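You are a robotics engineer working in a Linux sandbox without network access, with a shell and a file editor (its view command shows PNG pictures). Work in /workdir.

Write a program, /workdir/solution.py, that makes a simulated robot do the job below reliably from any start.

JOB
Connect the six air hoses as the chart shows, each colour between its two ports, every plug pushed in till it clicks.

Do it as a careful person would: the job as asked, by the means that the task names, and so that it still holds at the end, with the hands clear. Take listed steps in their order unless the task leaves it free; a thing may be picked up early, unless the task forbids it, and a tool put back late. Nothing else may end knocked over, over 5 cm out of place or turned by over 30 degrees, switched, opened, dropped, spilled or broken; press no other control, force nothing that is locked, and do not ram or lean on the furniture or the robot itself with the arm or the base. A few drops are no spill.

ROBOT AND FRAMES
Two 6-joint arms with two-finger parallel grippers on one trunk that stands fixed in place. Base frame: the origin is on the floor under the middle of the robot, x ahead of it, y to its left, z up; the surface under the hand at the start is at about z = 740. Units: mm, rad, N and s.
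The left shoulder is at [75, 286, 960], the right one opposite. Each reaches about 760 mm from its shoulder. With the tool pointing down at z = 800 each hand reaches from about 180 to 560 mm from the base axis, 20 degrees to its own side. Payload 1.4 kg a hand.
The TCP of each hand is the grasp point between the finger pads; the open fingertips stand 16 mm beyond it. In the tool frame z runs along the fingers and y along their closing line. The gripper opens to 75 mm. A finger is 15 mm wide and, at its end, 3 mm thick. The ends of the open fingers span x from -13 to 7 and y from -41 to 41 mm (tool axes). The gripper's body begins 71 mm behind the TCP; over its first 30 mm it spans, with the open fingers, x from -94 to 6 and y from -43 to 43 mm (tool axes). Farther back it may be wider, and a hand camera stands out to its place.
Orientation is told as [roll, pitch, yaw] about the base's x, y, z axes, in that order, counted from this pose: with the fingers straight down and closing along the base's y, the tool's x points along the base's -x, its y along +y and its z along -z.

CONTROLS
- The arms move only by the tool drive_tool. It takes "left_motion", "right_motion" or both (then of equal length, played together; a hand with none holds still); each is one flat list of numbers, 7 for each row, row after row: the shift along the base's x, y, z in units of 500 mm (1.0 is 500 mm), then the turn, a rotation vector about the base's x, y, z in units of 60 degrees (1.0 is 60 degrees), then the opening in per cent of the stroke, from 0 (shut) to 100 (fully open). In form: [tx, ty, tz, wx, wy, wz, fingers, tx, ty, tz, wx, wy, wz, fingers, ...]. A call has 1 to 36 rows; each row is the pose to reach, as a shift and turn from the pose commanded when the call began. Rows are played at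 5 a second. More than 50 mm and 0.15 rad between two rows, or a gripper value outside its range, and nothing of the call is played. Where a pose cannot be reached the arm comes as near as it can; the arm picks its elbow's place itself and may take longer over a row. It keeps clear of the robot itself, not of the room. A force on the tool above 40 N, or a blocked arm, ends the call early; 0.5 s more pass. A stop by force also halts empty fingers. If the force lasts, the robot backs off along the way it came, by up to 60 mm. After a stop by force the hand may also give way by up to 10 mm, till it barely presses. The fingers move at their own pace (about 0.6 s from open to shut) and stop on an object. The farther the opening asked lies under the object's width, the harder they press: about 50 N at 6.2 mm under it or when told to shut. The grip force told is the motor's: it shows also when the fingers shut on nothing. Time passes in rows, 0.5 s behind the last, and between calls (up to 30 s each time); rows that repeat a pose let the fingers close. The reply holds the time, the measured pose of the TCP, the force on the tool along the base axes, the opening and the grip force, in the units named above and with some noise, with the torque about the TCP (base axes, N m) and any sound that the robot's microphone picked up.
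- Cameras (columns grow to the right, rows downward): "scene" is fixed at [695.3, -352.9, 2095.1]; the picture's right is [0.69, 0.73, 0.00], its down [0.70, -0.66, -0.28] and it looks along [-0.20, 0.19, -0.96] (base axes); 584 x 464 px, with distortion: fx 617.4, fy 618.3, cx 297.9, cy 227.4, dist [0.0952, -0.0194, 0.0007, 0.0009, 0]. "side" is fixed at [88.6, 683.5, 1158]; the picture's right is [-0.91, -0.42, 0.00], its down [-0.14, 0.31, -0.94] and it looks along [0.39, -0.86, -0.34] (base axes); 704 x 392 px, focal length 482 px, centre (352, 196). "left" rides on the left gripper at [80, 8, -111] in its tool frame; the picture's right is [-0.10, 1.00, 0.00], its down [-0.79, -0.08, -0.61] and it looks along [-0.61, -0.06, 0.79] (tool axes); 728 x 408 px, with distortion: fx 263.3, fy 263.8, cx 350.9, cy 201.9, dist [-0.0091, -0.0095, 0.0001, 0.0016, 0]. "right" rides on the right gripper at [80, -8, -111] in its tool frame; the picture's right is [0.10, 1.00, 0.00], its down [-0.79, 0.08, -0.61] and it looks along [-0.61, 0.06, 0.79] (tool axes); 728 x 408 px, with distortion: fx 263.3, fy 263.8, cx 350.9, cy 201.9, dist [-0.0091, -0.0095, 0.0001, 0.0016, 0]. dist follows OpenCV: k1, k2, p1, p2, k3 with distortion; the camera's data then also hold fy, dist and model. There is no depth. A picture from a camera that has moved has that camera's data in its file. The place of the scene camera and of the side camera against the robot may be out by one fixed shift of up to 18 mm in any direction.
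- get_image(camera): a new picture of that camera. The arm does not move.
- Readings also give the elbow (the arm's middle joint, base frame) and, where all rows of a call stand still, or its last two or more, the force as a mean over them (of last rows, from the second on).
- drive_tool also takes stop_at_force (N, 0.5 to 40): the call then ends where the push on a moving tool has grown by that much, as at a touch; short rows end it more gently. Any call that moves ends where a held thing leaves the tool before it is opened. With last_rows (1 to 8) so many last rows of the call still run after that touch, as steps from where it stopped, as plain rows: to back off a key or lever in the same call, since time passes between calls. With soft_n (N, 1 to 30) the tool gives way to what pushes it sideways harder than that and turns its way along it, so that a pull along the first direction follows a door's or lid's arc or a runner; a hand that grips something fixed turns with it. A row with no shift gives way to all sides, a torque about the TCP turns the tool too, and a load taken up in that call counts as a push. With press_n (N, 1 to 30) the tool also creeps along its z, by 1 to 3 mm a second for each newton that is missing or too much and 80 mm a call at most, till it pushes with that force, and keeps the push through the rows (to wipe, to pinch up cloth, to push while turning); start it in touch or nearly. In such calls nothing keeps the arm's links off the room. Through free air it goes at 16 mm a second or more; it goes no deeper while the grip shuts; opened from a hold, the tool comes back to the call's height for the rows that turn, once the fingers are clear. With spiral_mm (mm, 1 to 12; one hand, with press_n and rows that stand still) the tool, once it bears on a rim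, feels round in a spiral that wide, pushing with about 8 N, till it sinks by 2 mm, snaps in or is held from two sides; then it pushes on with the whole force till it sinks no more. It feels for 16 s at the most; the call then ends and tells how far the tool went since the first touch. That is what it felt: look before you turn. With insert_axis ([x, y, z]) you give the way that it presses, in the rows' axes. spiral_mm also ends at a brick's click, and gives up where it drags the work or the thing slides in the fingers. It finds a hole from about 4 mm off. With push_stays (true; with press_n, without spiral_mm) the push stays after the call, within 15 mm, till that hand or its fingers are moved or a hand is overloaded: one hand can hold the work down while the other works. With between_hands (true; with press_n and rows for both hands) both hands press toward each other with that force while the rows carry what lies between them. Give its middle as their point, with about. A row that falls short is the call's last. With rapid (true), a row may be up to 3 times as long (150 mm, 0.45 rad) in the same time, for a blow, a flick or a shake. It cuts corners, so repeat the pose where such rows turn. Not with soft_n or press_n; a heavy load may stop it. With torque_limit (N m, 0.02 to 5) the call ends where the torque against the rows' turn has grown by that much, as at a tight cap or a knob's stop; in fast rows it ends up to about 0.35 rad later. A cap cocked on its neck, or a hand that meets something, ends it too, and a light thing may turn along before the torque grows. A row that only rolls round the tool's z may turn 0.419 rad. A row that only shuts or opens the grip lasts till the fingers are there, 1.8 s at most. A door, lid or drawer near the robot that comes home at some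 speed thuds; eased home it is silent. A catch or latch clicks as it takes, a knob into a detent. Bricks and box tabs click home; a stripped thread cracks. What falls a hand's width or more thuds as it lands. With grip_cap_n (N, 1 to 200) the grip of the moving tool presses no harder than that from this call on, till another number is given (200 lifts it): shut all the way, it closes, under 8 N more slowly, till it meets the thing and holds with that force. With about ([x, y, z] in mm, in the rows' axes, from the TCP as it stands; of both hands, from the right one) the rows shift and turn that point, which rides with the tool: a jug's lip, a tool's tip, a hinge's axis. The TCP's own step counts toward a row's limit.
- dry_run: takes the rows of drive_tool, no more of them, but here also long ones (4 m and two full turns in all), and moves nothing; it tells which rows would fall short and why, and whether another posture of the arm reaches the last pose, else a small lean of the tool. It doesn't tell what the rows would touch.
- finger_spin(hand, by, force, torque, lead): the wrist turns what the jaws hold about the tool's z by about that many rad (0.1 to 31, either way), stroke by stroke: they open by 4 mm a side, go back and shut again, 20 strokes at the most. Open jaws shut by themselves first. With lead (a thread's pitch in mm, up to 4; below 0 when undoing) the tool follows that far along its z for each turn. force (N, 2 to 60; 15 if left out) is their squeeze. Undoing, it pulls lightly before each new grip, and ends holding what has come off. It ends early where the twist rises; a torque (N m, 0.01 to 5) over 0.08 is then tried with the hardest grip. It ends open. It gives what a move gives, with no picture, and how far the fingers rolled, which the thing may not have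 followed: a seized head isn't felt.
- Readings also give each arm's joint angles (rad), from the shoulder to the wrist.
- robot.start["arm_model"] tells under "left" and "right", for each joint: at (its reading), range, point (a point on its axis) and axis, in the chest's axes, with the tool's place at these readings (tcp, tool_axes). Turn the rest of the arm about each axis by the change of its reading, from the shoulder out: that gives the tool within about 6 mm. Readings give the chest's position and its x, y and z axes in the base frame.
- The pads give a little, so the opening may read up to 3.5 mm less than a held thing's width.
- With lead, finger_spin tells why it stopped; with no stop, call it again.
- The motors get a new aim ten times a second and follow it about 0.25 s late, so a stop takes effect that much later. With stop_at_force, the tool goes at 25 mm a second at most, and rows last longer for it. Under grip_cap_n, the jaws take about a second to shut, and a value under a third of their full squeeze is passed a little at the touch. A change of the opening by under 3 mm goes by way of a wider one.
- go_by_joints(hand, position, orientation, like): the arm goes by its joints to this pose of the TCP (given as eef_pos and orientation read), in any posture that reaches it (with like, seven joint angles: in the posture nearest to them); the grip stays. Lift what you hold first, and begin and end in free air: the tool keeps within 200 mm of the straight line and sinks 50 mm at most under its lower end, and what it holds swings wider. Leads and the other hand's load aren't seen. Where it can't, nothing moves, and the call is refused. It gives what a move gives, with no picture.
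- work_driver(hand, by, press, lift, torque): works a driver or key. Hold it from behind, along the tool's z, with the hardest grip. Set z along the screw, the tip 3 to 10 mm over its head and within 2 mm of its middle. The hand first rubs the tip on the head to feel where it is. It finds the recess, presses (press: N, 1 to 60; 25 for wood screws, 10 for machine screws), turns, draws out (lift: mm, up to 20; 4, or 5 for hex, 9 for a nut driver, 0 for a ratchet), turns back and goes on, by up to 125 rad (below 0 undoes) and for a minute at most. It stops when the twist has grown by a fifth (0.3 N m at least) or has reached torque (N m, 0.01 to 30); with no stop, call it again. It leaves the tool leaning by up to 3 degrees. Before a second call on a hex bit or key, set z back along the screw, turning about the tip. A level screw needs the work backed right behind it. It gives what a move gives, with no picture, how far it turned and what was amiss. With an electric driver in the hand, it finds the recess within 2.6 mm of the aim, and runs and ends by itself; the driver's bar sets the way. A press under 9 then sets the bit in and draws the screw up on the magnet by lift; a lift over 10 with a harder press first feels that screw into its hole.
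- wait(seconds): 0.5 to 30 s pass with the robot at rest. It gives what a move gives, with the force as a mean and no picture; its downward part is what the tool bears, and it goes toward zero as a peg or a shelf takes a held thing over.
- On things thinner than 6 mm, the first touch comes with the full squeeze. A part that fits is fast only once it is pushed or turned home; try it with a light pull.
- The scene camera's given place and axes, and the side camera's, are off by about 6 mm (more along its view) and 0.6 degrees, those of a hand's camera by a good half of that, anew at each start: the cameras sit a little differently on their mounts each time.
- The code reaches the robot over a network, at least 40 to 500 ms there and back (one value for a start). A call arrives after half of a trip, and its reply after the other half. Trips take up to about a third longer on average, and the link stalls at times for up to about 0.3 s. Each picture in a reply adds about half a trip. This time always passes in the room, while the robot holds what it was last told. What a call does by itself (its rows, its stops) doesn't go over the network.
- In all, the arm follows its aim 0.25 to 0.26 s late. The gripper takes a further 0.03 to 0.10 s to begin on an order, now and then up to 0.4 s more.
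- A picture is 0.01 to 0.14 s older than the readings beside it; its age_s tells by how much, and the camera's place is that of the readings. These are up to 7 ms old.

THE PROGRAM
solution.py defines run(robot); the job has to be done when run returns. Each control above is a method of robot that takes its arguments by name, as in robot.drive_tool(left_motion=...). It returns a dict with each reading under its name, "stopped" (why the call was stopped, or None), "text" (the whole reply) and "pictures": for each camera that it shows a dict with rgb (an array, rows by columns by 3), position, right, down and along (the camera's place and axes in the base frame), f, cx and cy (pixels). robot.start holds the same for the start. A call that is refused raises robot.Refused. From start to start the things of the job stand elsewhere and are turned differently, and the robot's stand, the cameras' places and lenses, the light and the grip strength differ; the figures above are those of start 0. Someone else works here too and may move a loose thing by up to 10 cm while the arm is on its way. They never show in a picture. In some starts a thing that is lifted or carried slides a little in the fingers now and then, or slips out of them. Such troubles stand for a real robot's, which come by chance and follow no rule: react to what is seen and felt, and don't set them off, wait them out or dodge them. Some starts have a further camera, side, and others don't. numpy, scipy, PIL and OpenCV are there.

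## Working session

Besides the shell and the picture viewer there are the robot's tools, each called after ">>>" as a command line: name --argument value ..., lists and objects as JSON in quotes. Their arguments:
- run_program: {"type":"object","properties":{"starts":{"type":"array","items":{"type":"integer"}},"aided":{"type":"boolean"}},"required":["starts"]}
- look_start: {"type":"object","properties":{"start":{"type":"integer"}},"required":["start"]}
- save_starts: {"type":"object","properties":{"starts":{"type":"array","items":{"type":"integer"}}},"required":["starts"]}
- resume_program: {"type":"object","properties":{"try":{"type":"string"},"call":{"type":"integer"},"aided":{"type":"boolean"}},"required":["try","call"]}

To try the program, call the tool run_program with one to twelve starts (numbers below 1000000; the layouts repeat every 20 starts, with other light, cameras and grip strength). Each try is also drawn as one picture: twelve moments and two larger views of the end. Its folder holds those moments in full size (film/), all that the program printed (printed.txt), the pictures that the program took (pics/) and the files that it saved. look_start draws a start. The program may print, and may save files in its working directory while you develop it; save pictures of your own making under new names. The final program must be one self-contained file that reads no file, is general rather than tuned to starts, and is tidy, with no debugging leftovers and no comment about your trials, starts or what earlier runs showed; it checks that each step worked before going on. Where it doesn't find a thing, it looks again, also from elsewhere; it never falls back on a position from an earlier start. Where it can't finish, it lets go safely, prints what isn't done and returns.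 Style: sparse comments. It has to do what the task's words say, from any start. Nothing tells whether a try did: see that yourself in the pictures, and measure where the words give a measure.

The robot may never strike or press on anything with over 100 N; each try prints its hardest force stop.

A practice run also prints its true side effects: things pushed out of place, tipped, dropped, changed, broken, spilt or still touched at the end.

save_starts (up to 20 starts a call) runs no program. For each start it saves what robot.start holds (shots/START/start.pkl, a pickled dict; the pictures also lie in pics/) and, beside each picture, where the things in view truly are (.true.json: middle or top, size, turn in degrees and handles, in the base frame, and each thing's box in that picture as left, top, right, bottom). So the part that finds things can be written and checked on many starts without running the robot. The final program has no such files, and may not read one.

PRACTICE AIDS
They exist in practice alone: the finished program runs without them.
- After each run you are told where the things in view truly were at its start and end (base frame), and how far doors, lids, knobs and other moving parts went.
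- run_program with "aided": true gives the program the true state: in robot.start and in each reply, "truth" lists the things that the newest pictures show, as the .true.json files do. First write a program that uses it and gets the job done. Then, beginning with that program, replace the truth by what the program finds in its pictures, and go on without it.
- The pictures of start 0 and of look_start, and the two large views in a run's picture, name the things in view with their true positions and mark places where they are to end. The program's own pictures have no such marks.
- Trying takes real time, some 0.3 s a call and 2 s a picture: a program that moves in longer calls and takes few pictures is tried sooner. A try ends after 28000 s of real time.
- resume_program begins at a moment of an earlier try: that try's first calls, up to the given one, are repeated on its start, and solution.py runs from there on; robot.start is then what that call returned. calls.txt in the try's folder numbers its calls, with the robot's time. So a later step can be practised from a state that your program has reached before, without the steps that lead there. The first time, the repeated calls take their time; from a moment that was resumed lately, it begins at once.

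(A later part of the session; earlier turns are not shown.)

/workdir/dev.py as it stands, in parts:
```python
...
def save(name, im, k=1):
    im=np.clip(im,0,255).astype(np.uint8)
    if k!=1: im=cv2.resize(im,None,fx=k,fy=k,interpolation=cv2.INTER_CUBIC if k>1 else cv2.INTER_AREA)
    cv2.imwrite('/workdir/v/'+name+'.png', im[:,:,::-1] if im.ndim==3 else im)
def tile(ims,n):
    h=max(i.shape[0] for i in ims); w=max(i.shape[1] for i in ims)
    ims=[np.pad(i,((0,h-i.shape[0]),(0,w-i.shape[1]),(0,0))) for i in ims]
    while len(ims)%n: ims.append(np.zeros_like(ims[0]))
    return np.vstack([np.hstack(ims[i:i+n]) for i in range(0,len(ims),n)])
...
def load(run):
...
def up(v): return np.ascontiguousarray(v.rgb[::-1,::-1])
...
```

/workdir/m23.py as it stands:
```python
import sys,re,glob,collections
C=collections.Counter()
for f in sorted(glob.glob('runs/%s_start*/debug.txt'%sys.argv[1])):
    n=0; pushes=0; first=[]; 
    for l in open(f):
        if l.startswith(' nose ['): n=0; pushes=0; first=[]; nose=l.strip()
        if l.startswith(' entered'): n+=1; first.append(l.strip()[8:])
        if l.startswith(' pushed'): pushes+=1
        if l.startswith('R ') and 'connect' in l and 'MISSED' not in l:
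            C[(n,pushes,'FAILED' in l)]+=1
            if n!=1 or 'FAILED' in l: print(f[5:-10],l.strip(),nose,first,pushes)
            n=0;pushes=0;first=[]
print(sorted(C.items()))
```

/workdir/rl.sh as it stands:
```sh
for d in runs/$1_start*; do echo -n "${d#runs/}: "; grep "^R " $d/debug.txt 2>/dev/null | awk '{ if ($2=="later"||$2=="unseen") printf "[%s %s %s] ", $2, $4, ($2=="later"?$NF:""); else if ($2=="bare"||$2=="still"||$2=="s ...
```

>>> run_program --starts '[23,37,24,32,26,27,28,29,31,34]' --aided true

```text
start 23: the program ran to its end; ended at 543 s after 384 calls; force stops 0; side effects: none; picture: runs/011_start23/film.png
truly, at the start (base frame, mm): red air hose middle [302.0, 180.0, 744.0]; red hose plug middle [416.0, 192.0, 747.0], turned -68.0 degrees; red hose plug middle [383.0, 254.0, 747.0], turned -68.0 degrees; blue air hose middle [304.0, 61.0, 744.0]; blue hose plug middle [409.0, 34.0, 747.0], turned -85.0 degrees; blue hose plug middle [411.0, 103.0, 747.0], turned -85.0 degrees; black air hose middle [304.0, -39.0, 744.0]; black hose plug middle [411.0, -71.0, 747.0], turned -88.0 degrees; black hose plug middle [409.0, -1.0, 747.0], turned -88.0 degrees; blue air hose middle [287.0, -178.0, 744.0]; blue hose plug middle [396.0, -151.0, 747.0], turned -94.0 degrees; blue hose plug middle [391.0, -220.0, 747.0], turned -94.0 degrees; black air hose middle [263.0, -276.0, 744.0]; black hose plug middle [374.0, -258.0, 747.0], turned -99.0 degrees; black hose plug middle [363.0, -327.0, 747.0], turned -99.0 degrees; yellow air hose middle [332.0, -424.0, 744.0]
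truly, at the end (base frame, mm): red air hose middle [389.0, 96.0, 775.0]; red hose plug middle [484.0, -10.0, 785.0], turned -91.0 degrees; red hose plug middle [484.0, 200.0, 785.0], turned -90.0 degrees; blue air hose middle [385.0, 45.0, 771.0]; blue hose plug middle [484.0, -46.0, 785.0], turned -91.0 degrees; blue hose plug middle [484.0, 135.0, 785.0], turned -89.0 degrees; black air hose middle [382.0, -14.0, 769.0]; black hose plug middle [484.0, -82.0, 785.0], turned -90.0 degrees; black hose plug middle [484.0, 55.0, 785.0], turned -90.0 degrees; blue air hose middle [391.0, -225.0, 770.0]; blue hose plug middle [484.0, -118.0, 785.0], turned -89.0 degrees; blue hose plug middle [484.0, -334.0, 785.0], turned -92.0 degrees; black air hose middle [380.0, -206.0, 766.0]; black hose plug middle [484.0, -154.0, 785.0], turned -90.0 degrees; black hose plug middle [484.0, -255.0, 785.0], turned -90.0 degrees; yellow air hose middle [389.0, -295.0, 774.0]

start 37: the program ran to its end; ended at 561 s after 409 calls; force stops 0; side effects: none; picture: runs/011_start37/film.png
truly, at the start (base frame, mm): red air hose middle [280.0, 291.0, 744.0]; red hose plug middle [391.0, 308.0, 747.0], turned -63.0 degrees; red hose plug middle [360.0, 370.0, 747.0], turned -64.0 degrees; blue air hose middle [317.0, 171.0, 744.0]; blue hose plug middle [429.0, 167.0, 747.0], turned -74.0 degrees; blue hose plug middle [410.0, 234.0, 747.0], turned -74.0 degrees; black air hose middle [320.0, 61.0, 744.0]; black hose plug middle [421.0, 13.0, 747.0], turned -97.0 degrees; black hose plug middle [430.0, 82.0, 747.0], turned -97.0 degrees; blue air hose middle [293.0, -49.0, 744.0]; blue hose plug middle [402.0, -23.0, 747.0], turned -95.0 degrees; blue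 hose plug middle [396.0, -93.0, 747.0], turned -95.0 degrees; black air hose middle [296.0, -160.0, 744.0]; black hose plug middle [403.0, -125.0, 747.0], turned -90.0 degrees; black hose plug middle [403.0, -195.0, 747.0], turned -90.0 degrees; yellow air hose middle [316.0, -313.0, 744.0]
truly, at the end (base frame, mm): red air hose middle [389.0, 195.0, 775.0]; red hose plug middle [484.0, 90.0, 785.0], turned -91.0 degrees; red hose plug middle [484.0, 300.0, 785.0], turned -89.0 degrees; blue air hose middle [385.0, 146.0, 771.0]; blue hose plug middle [484.0, 54.0, 785.0], turned -91.0 degrees; blue hose plug middle [484.0, 235.0, 785.0], turned -89.0 degrees; black air hose middle [382.0, 87.0, 768.0]; black hose plug middle [484.0, 18.0, 785.0], turned -91.0 degrees; black hose plug middle [484.0, 155.0, 785.0], turned -90.0 degrees; blue air hose middle [390.0, -125.0, 773.0]; blue hose plug middle [484.0, -18.0, 785.0], turned -89.0 degrees; blue hose plug middle [484.0, -234.0, 785.0], turned -92.0 degrees; black air hose middle [380.0, -104.0, 766.0]; black hose plug middle [484.0, -54.0, 785.0], turned -90.0 degrees; black hose plug middle [484.0, -155.0, 785.0], turned -90.0 degrees; yellow air hose middle [389.0, -194.0, 774.0]

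start 24: the program ran to its end; ended at 467 s after 389 calls; force stops 0; side effects: none; picture: runs/011_start24/film.png
truly, at the start (base frame, mm): red air hose middle [334.0, 248.0, 744.0]; red hose plug middle [444.0, 226.0, 747.0], turned -83.0 degrees; red hose plug middle [436.0, 295.0, 747.0], turned -83.0 degrees; blue air hose middle [337.0, 127.0, 744.0]; blue hose plug middle [444.0, 96.0, 747.0], turned -88.0 degrees; blue hose plug middle [442.0, 166.0, 747.0], turned -88.0 degrees; black air hose middle [306.0, -6.0, 744.0]; black hose plug middle [415.0, -32.0, 747.0], turned -86.0 degrees; black hose plug middle [410.0, 37.0, 747.0], turned -86.0 degrees; blue air hose middle [342.0, -115.0, 744.0]; blue hose plug middle [451.0, -87.0, 747.0], turned -94.0 degrees; blue hose plug middle [447.0, -156.0, 747.0], turned -94.0 degrees; black air hose middle [297.0, -203.0, 744.0]; black hose plug middle [409.0, -196.0, 747.0], turned -105.0 degrees; black hose plug middle [391.0, -264.0, 747.0], turned -105.0 degrees; yellow air hose middle [333.0, -332.0, 744.0]
truly, at the end (base frame, mm): red air hose middle [389.0, 146.0, 775.0]; red hose plug middle [484.0, 40.0, 785.0], turned -91.0 degrees; red hose plug middle [484.0, 250.0, 785.0], turned -89.0 degrees; blue air hose middle [385.0, 95.0, 771.0]; blue hose plug middle [484.0, 4.0, 785.0], turned -91.0 degrees; blue hose plug middle [484.0, 185.0, 785.0], turned -89.0 degrees; black air hose middle [382.0, 36.0, 768.0]; black hose plug middle [484.0, -32.0, 785.0], turned -90.0 degrees; black hose plug middle [484.0, 105.0, 785.0], turned -90.0 degrees; blue air hose middle [391.0, -175.0, 770.0]; blue hose plug middle [484.0, -68.0, 785.0], turned -89.0 degrees; blue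 hose plug middle [484.0, -284.0, 785.0], turned -92.0 degrees; black air hose middle [380.0, -156.0, 767.0]; black hose plug middle [484.0, -104.0, 785.0], turned -90.0 degrees; black hose plug middle [484.0, -205.0, 785.0], turned -90.0 degrees; yellow air hose middle [389.0, -244.0, 774.0]

start 32: the program ran to its end; ended at 539 s after 452 calls; force stops 0; side effects: none; picture: runs/011_start32/film.png
truly, at the start (base frame, mm): red air hose middle [310.0, 292.0, 744.0]; red hose plug middle [417.0, 259.0, 747.0], turned -89.0 degrees; red hose plug middle [416.0, 329.0, 747.0], turned -89.0 degrees; blue air hose middle [279.0, 67.0, 749.0]; blue hose plug middle [388.0, 85.0, 748.0], turned -59.0 degrees; blue hose plug middle [349.0, 164.0, 748.0], turned -50.0 degrees; black air hose middle [318.0, 62.0, 747.0]; black hose plug middle [390.0, -26.0, 747.0], turned -125.0 degrees; black hose plug middle [425.0, 35.0, 747.0], turned -123.0 degrees; blue air hose middle [333.0, -122.0, 744.0]; blue hose plug middle [444.0, -100.0, 747.0], turned -97.0 degrees; blue hose plug middle [435.0, -169.0, 747.0], turned -97.0 degrees; black air hose middle [332.0, -221.0, 744.0]; black hose plug middle [444.0, -207.0, 747.0], turned -101.0 degrees; black hose plug middle [430.0, -276.0, 747.0], turned -101.0 degrees; yellow air hose middle [283.0, -393.0, 744.0]
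truly, at the end (base frame, mm): red air hose middle [390.0, 145.0, 772.0]; red hose plug middle [484.0, 40.0, 785.0], turned -90.0 degrees; red hose plug middle [484.0, 250.0, 785.0], turned -90.0 degrees; blue air hose middle [387.0, 81.0, 771.0]; blue hose plug middle [483.0, 4.0, 785.0], turned -90.0 degrees; blue hose plug middle [484.0, 184.0, 785.0], turned -87.0 degrees; black air hose middle [385.0, 56.0, 768.0]; black hose plug middle [484.0, -32.0, 785.0], turned -91.0 degrees; black hose plug middle [484.0, 105.0, 785.0], turned -90.0 degrees; blue air hose middle [390.0, -175.0, 773.0]; blue hose plug middle [484.0, -69.0, 785.0], turned -88.0 degrees; blue hose plug middle [484.0, -284.0, 785.0], turned -93.0 degrees; black air hose middle [380.0, -154.0, 766.0]; black hose plug middle [484.0, -104.0, 785.0], turned -90.0 degrees; black hose plug middle [484.0, -205.0, 785.0], turned -90.0 degrees; yellow air hose middle [389.0, -245.0, 773.0]

start 26: the program ran to its end; ended at 498 s after 418 calls; force stops 1, the hardest at 40 N; side effects: none; picture: runs/011_start26/film.png
truly, at the start (base frame, mm): red air hose middle [367.0, 385.0, 744.0]; red hose plug middle [476.0, 356.0, 747.0], turned -87.0 degrees; red hose plug middle [472.0, 426.0, 747.0], turned -87.0 degrees; blue air hose middle [293.0, 224.0, 744.0]; blue hose plug middle [393.0, 173.0, 747.0], turned -99.0 degrees; blue hose plug middle [403.0, 242.0, 747.0], turned -99.0 degrees; black air hose middle [341.0, 137.0, 744.0]; black hose plug middle [416.0, 65.0, 747.0], turned -126.0 degrees; black hose plug middle [457.0, 122.0, 747.0], turned -126.0 degrees; blue air hose middle [381.0, 48.0, 746.0]; blue hose plug middle [490.0, 54.0, 747.0], turned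 -103.0 degrees; blue hose plug middle [474.0, -14.0, 747.0], turned -103.0 degrees; black air hose middle [325.0, -145.0, 744.0]; black hose plug middle [431.0, -110.0, 747.0], turned -90.0 degrees; black hose plug middle [432.0, -180.0, 747.0], turned -90.0 degrees; yellow air hose middle [320.0, -279.0, 744.0]
truly, at the end (base frame, mm): red air hose middle [439.0, 246.0, 775.0]; red hose plug middle [534.0, 140.0, 785.0], turned -91.0 degrees; red hose plug middle [534.0, 350.0, 785.0], turned -90.0 degrees; blue air hose middle [435.0, 196.0, 771.0]; blue hose plug middle [534.0, 105.0, 785.0], turned -92.0 degrees; blue hose plug middle [534.0, 285.0, 785.0], turned -88.0 degrees; black air hose middle [434.0, 124.0, 767.0]; black hose plug middle [534.0, 68.0, 785.0], turned -91.0 degrees; black hose plug middle [534.0, 205.0, 785.0], turned -90.0 degrees; blue air hose middle [441.0, -74.0, 772.0]; blue hose plug middle [534.0, 32.0, 785.0], turned -89.0 degrees; blue hose plug middle [534.0, -185.0, 785.0], turned -91.0 degrees; black air hose middle [430.0, -56.0, 768.0]; black hose plug middle [534.0, -4.0, 785.0], turned -89.0 degrees; black hose plug middle [534.0, -105.0, 785.0], turned -90.0 degrees; yellow air hose middle [439.0, -145.0, 775.0]

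start 27: the program ran to its end; ended at 537 s after 424 calls; force stops 0; side effects: none; picture: runs/011_start27/film.png
truly, at the start (base frame, mm): red air hose middle [260.0, 194.0, 743.0]; red hose plug middle [356.0, 234.0, 747.0], turned 97.0 degrees; red hose plug middle [362.0, 215.0, 747.0], turned 118.0 degrees; blue air hose middle [376.0, 206.0, 744.0]; blue hose plug middle [466.0, 138.0, 747.0], turned -109.0 degrees; blue hose plug middle [489.0, 205.0, 747.0], turned -109.0 degrees; black air hose middle [352.0, 56.0, 744.0]; black hose plug middle [442.0, -15.0, 747.0], turned -111.0 degrees; black hose plug middle [462.0, 51.0, 747.0], turned -111.0 degrees; blue air hose middle [354.0, -75.0, 744.0]; blue hose plug middle [465.0, -59.0, 747.0], turned -100.0 degrees; blue hose plug middle [453.0, -128.0, 747.0], turned -100.0 degrees; black air hose middle [337.0, -248.0, 744.0]; black hose plug middle [444.0, -212.0, 747.0], turned -89.0 degrees; black hose plug middle [444.0, -282.0, 747.0], turned -89.0 degrees; yellow air hose middle [393.0, -394.0, 744.0]
truly, at the end (base frame, mm): red air hose middle [439.0, 144.0, 778.0]; red hose plug middle [534.0, 250.0, 785.0], turned 91.0 degrees; red hose plug middle [534.0, 40.0, 785.0], turned 89.0 degrees; blue air hose middle [435.0, 94.0, 770.0]; blue hose plug middle [534.0, 4.0, 785.0], turned -91.0 degrees; blue hose plug middle [534.0, 185.0, 785.0], turned -89.0 degrees; black air hose middle [433.0, 36.0, 765.0]; black hose plug middle [534.0, -32.0, 785.0], turned -90.0 degrees; black hose plug middle [534.0, 105.0, 785.0], turned -90.0 degrees; blue air hose middle [441.0, -174.0, 771.0]; blue hose plug middle [534.0, -68.0, 785.0], turned -89.0 degrees; blue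 hose plug middle [534.0, -284.0, 785.0], turned -92.0 degrees; black air hose middle [430.0, -157.0, 768.0]; black hose plug middle [534.0, -104.0, 785.0], turned -90.0 degrees; black hose plug middle [534.0, -205.0, 785.0], turned -90.0 degrees; yellow air hose middle [439.0, -245.0, 774.0]

start 28: the program ran to its end; ended at 556 s after 396 calls; force stops 0; side effects: none; picture: runs/011_start28/film.png
truly, at the start (base frame, mm): red air hose middle [274.0, 349.0, 743.0]; red hose plug middle [372.0, 294.0, 747.0], turned -101.0 degrees; red hose plug middle [385.0, 363.0, 747.0], turned -101.0 degrees; blue air hose middle [272.0, 225.0, 746.0]; blue hose plug middle [378.0, 206.0, 748.0], turned -82.0 degrees; blue hose plug middle [377.0, 244.0, 747.0], turned -98.0 degrees; black air hose middle [370.0, 193.0, 744.0]; black hose plug middle [477.0, 162.0, 747.0], turned -87.0 degrees; black hose plug middle [476.0, 233.0, 747.0], turned -88.0 degrees; blue air hose middle [332.0, 68.0, 744.0]; blue hose plug middle [444.0, 71.0, 747.0], turned -107.0 degrees; blue hose plug middle [424.0, 4.0, 747.0], turned -107.0 degrees; black air hose middle [316.0, -81.0, 744.0]; black hose plug middle [423.0, -48.0, 747.0], turned -91.0 degrees; black hose plug middle [422.0, -118.0, 747.0], turned -91.0 degrees; yellow air hose middle [328.0, -202.0, 744.0]
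truly, at the end (base frame, mm): red air hose middle [451.0, 295.0, 776.0]; red hose plug middle [534.0, 399.0, 785.0], turned -88.0 degrees; red hose plug middle [534.0, 190.0, 785.0], turned -91.0 degrees; blue air hose middle [435.0, 245.0, 771.0]; blue hose plug middle [534.0, 154.0, 785.0], turned -91.0 degrees; blue hose plug middle [534.0, 335.0, 785.0], turned -90.0 degrees; black air hose middle [432.0, 187.0, 767.0]; black hose plug middle [534.0, 118.0, 785.0], turned -90.0 degrees; black hose plug middle [534.0, 255.0, 785.0], turned -89.0 degrees; blue air hose middle [441.0, -27.0, 771.0]; blue hose plug middle [534.0, 81.0, 785.0], turned -88.0 degrees; blue hose plug middle [534.0, -135.0, 785.0], turned -91.0 degrees; black air hose middle [430.0, -6.0, 767.0]; black hose plug middle [534.0, 46.0, 785.0], turned -90.0 degrees; black hose plug middle [534.0, -55.0, 785.0], turned -90.0 degrees; yellow air hose middle [439.0, -94.0, 775.0]

start 29: the program ran to its end; ended at 498 s after 395 calls; force stops 0; side effects: none; picture: runs/011_start29/film.png
truly, at the start (base frame, mm): red air hose middle [272.0, 281.0, 744.0]; red hose plug middle [364.0, 218.0, 747.0], turned -106.0 degrees; red hose plug middle [383.0, 285.0, 747.0], turned -106.0 degrees; blue air hose middle [296.0, 172.0, 744.0]; blue hose plug middle [379.0, 97.0, 747.0], turned -114.0 degrees; blue hose plug middle [408.0, 160.0, 747.0], turned -114.0 degrees; black air hose middle [306.0, -40.0, 744.0]; black hose plug middle [417.0, -25.0, 747.0], turned -65.0 degrees; black hose plug middle [386.0, 37.0, 747.0], turned -64.0 degrees; blue air hose middle [301.0, -136.0, 744.0]; blue hose plug middle [400.0, -81.0, 747.0], turned -79.0 degrees; blue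 hose plug middle [412.0, -150.0, 747.0], turned -80.0 degrees; black air hose middle [271.0, -248.0, 744.0]; black hose plug middle [374.0, -203.0, 747.0], turned -84.0 degrees; black hose plug middle [381.0, -273.0, 747.0], turned -84.0 degrees; yellow air hose middle [298.0, -399.0, 744.0]
truly, at the end (base frame, mm): red air hose middle [389.0, 145.0, 775.0]; red hose plug middle [484.0, 40.0, 785.0], turned -91.0 degrees; red hose plug middle [484.0, 250.0, 785.0], turned -90.0 degrees; blue air hose middle [385.0, 95.0, 771.0]; blue hose plug middle [484.0, 4.0, 785.0], turned -91.0 degrees; blue hose plug middle [484.0, 185.0, 785.0], turned -89.0 degrees; black air hose middle [382.0, 36.0, 768.0]; black hose plug middle [484.0, -32.0, 785.0], turned -90.0 degrees; black hose plug middle [484.0, 105.0, 785.0], turned -90.0 degrees; blue air hose middle [391.0, -176.0, 771.0]; blue hose plug middle [484.0, -68.0, 785.0], turned -89.0 degrees; blue hose plug middle [484.0, -285.0, 785.0], turned -91.0 degrees; black air hose middle [380.0, -156.0, 767.0]; black hose plug middle [484.0, -104.0, 785.0], turned -90.0 degrees; black hose plug middle [484.0, -205.0, 785.0], turned -90.0 degrees; yellow air hose middle [389.0, -245.0, 775.0]

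start 31: the program ran to its end; ended at 529 s after 404 calls; force stops 0; side effects: none; picture: runs/011_start31/film.png
truly, at the start (base frame, mm): red air hose middle [272.0, 258.0, 743.0]; red hose plug middle [381.0, 232.0, 747.0], turned -85.0 degrees; red hose plug middle [376.0, 302.0, 747.0], turned -86.0 degrees; blue air hose middle [378.0, 176.0, 744.0]; blue hose plug middle [485.0, 142.0, 747.0], turned -89.0 degrees; blue hose plug middle [484.0, 212.0, 747.0], turned -89.0 degrees; black air hose middle [370.0, -36.0, 744.0]; black hose plug middle [474.0, -4.0, 747.0], turned -54.0 degrees; black hose plug middle [445.0, 48.0, 747.0], turned -59.0 degrees; blue air hose middle [350.0, -142.0, 744.0]; blue hose plug middle [454.0, -151.0, 747.0], turned -112.0 degrees; blue hose plug middle [453.0, -181.0, 747.0], turned -96.0 degrees; black air hose middle [260.0, -155.0, 746.0]; black hose plug middle [368.0, -151.0, 747.0], turned -103.0 degrees; black hose plug middle [363.0, -184.0, 747.0], turned -90.0 degrees; yellow air hose middle [334.0, -271.0, 744.0]
truly, at the end (base frame, mm): red air hose middle [439.0, 146.0, 773.0]; red hose plug middle [534.0, 40.0, 785.0], turned -91.0 degrees; red hose plug middle [534.0, 250.0, 785.0], turned -90.0 degrees; blue air hose middle [435.0, 95.0, 771.0]; blue hose plug middle [534.0, 4.0, 785.0], turned -91.0 degrees; blue hose plug middle [534.0, 185.0, 785.0], turned -90.0 degrees; black air hose middle [432.0, 37.0, 767.0]; black hose plug middle [534.0, -32.0, 785.0], turned -91.0 degrees; black hose plug middle [534.0, 105.0, 785.0], turned -90.0 degrees; blue air hose middle [447.0, -164.0, 772.0]; blue hose plug middle [534.0, -68.0, 785.0], turned -89.0 degrees; blue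 hose plug middle [534.0, -284.0, 785.0], turned -94.0 degrees; black air hose middle [430.0, -156.0, 767.0]; black hose plug middle [534.0, -104.0, 785.0], turned -90.0 degrees; black hose plug middle [534.0, -205.0, 784.0], turned -90.0 degrees; yellow air hose middle [439.0, -245.0, 773.0]

start 34: the program ran to its end; ended at 555 s after 417 calls; force stops 0; side effects: none; picture: runs/011_start34/film.png
truly, at the start (base frame, mm): red air hose middle [308.0, 344.0, 749.0]; red hose plug middle [416.0, 362.0, 748.0], turned -61.0 degrees; red hose plug middle [392.0, 418.0, 747.0], turned -66.0 degrees; blue air hose middle [314.0, 321.0, 744.0]; blue hose plug middle [382.0, 233.0, 747.0], turned -122.0 degrees; blue hose plug middle [428.0, 297.0, 747.0], turned -119.0 degrees; black air hose middle [332.0, 116.0, 744.0]; black hose plug middle [442.0, 111.0, 747.0], turned -74.0 degrees; black hose plug middle [427.0, 176.0, 747.0], turned -76.0 degrees; blue air hose middle [301.0, 11.0, 746.0]; blue hose plug middle [404.0, 16.0, 747.0], turned 103.0 degrees; blue hose plug middle [397.0, -19.0, 749.0], turned 61.0 degrees; black air hose middle [321.0, -138.0, 749.0]; black hose plug middle [383.0, -44.0, 748.0], turned -54.0 degrees; black hose plug middle [435.0, -110.0, 747.0], turned -59.0 degrees; yellow air hose middle [338.0, -132.0, 744.0]
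truly, at the end (base frame, mm): red air hose middle [389.0, 295.0, 774.0]; red hose plug middle [484.0, 190.0, 785.0], turned -91.0 degrees; red hose plug middle [484.0, 400.0, 785.0], turned -89.0 degrees; blue air hose middle [385.0, 245.0, 770.0]; blue hose plug middle [484.0, 154.0, 785.0], turned -91.0 degrees; blue hose plug middle [484.0, 335.0, 785.0], turned -89.0 degrees; black air hose middle [382.0, 186.0, 767.0]; black hose plug middle [484.0, 118.0, 785.0], turned -90.0 degrees; black hose plug middle [484.0, 255.0, 785.0], turned -90.0 degrees; blue air hose middle [396.0, -16.0, 779.0]; blue hose plug middle [483.0, 81.0, 784.0], turned 91.0 degrees; blue hose plug middle [483.0, -134.0, 785.0], turned 86.0 degrees; black air hose middle [381.0, -11.0, 769.0]; black hose plug middle [484.0, 46.0, 785.0], turned -89.0 degrees; black hose plug middle [484.0, -55.0, 784.0], turned -90.0 degrees; yellow air hose middle [391.0, -98.0, 767.0]
```

```bash
cd /workdir; cp -r src src_v4; bash rl.sh 011; grep -h "^ rss" runs/011_*/debug.txt | tr '\n' ';'; python m23.py 011 | cut -c1-250; cat > ends.py <<'E'
from dev import *
ims=[]
for run in sys.argv[1:]:
    V=load(run)
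    for i in (-7,-2) :
        v=V[i]; im=up(v); im=np.clip(im*165/np.percentile(im,85),0,255).astype(np.uint8)[80:330, 164:564].copy()
        cv2.putText(im,run,(4,244),0,.5,(0,255,0),1); ims.append(im)
save('a',tile(ims,4))
E
python ends.py 011_start{23,37,24,32,26,27,28,29,31,34}
```

```text
011_start23: OUT:0.0 A:0.3 B:0.0 IN:0.0 C:0.1 OPEN:0.4 P:0.9 AIR:-0.0 SHUT:0.0 D:0.1 V:0.0 FEED:3.1 
011_start24: OUT:0.0 A:0.2 B:0.4 IN:0.0 C:0.1 OPEN:0.0 P:0.2 AIR:3.1 SHUT:2.2 D:0.0 V:0.0 FEED:3.9 
011_start26: OUT:0.0 A:1.3 C:0.0 OPEN:0.0 B:0.0 IN:0.0 P:0.0 AIR:0.7 SHUT:-0.0 D:0.0 V:0.3 FEED:0.1 
011_start27: SHUT:0.0 D:0.0 C:0.0 OPEN:-0.0 B:0.0 IN:0.0 A:0.0 OUT:0.0 [later 'P', 9.7] V:0.0 FEED:2.8 mv-P:9.9@453 P:0.4 AIR:-0.0 
011_start28: OPEN:0.0 C:0.0 SHUT:0.0 D:0.0 IN:0.0 B:0.6 V:0.0 FEED:2.9 A:0.1 OUT:0.0 AIR:0.0 P:0.0 
011_start29: OUT:0.0 A:0.0 B:0.0 IN:0.0 C:0.0 OPEN:0.3 SHUT:0.1 D:0.0 P:0.0 AIR:0.1 V:0.0 FEED:1.9 
011_start31: IN:0.0 B:0.0 C:0.7 OPEN:3.0 FEED:0.0 V:-0.0 D:0.7 SHUT:6.0 A:0.7 OUT:0.0 P:0.2 AIR:0.2 
011_start32: C:0.0 OPEN:1.7 OUT:0.0 A:0.4 IN:0.0 B:2.6 P:0.0 AIR:0.5 D:0.0 SHUT:3.4?@371 SHUT:10.2?@391 mv-SHUT:12.7@424 SHUT:0.0 V:0.0 FEED:0.4 
011_start34: OUT:0.0 mv-A:9.2@116 A:2.5 B:0.0 IN:0.0 SHUT:0.4 D:-0.0 FEED:0.0 V:0.3 OPEN:0.9 C:0.4 P:0.4 AIR:0.0 
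011_start37: OUT:0.0 A:0.0 IN:1.8 B:0.0 C:0.0 OPEN:0.9!@270 OPEN:6.0 P:0.0 AIR:0.0 D:0.3 SHUT:3.4 V:0.0 FEED:4.5 
 rss 403 cpu 55.594589265; rss 404 cpu 55.441676984; rss 402 cpu 59.195654164; rss 405 cpu 62.10991658; rss 406 cpu 54.952363615; rss 402 cpu 55.999187259; rss 403 cpu 56.212186364; rss 404 cpu 66.087778636; rss 402 cpu 60.254528057; rss 403 cpu 57.604975724;011_start26 R A l cost 1.3 connect  in t=144 nose [-27.44   0.    26.42] ['[6.4  2.23 1.14]', '[5.56 1.93 1.87]', '[-0.35  1.37 -3.99]', '[6.3  1.59 1.19]'] 1
011_start29 R OPEN r cost 0.3 connect  in t=271 nose [-28.04   0.    25.96] ['[ 1.51  0.2  -1.89]', '[ 7.49 -0.03  1.73]'] 1
011_start31 R OPEN r cost 3.0 connect  in t=221 nose [-28.79   0.    30.2 ] ['[ 6.32 -0.37  0.35]', '[ 6.12 -1.05  0.96]', '[-0.45  0.39 -6.28]', '[ 6.8  -0.44  0.35]'] 1
011_start34 R OPEN r cost 0.9 connect  in t=426 nose [-28.32   0.    26.66] ['[ 3.62 -3.84 -2.03]', '[ 3.11 -1.56  1.91]', '[ 7.71 -1.19 -3.52]'] 2
011_start37 R OPEN r cost 0.9 connect  FAILED t=270 nose [-25.29   0.    24.99] [] 0
[((0, 0, True), 1), ((1, 1, False), 115), ((1, 2, False), 1), ((2, 1, False), 1), ((3, 2, False), 1), ((4, 1, False), 2)]
```

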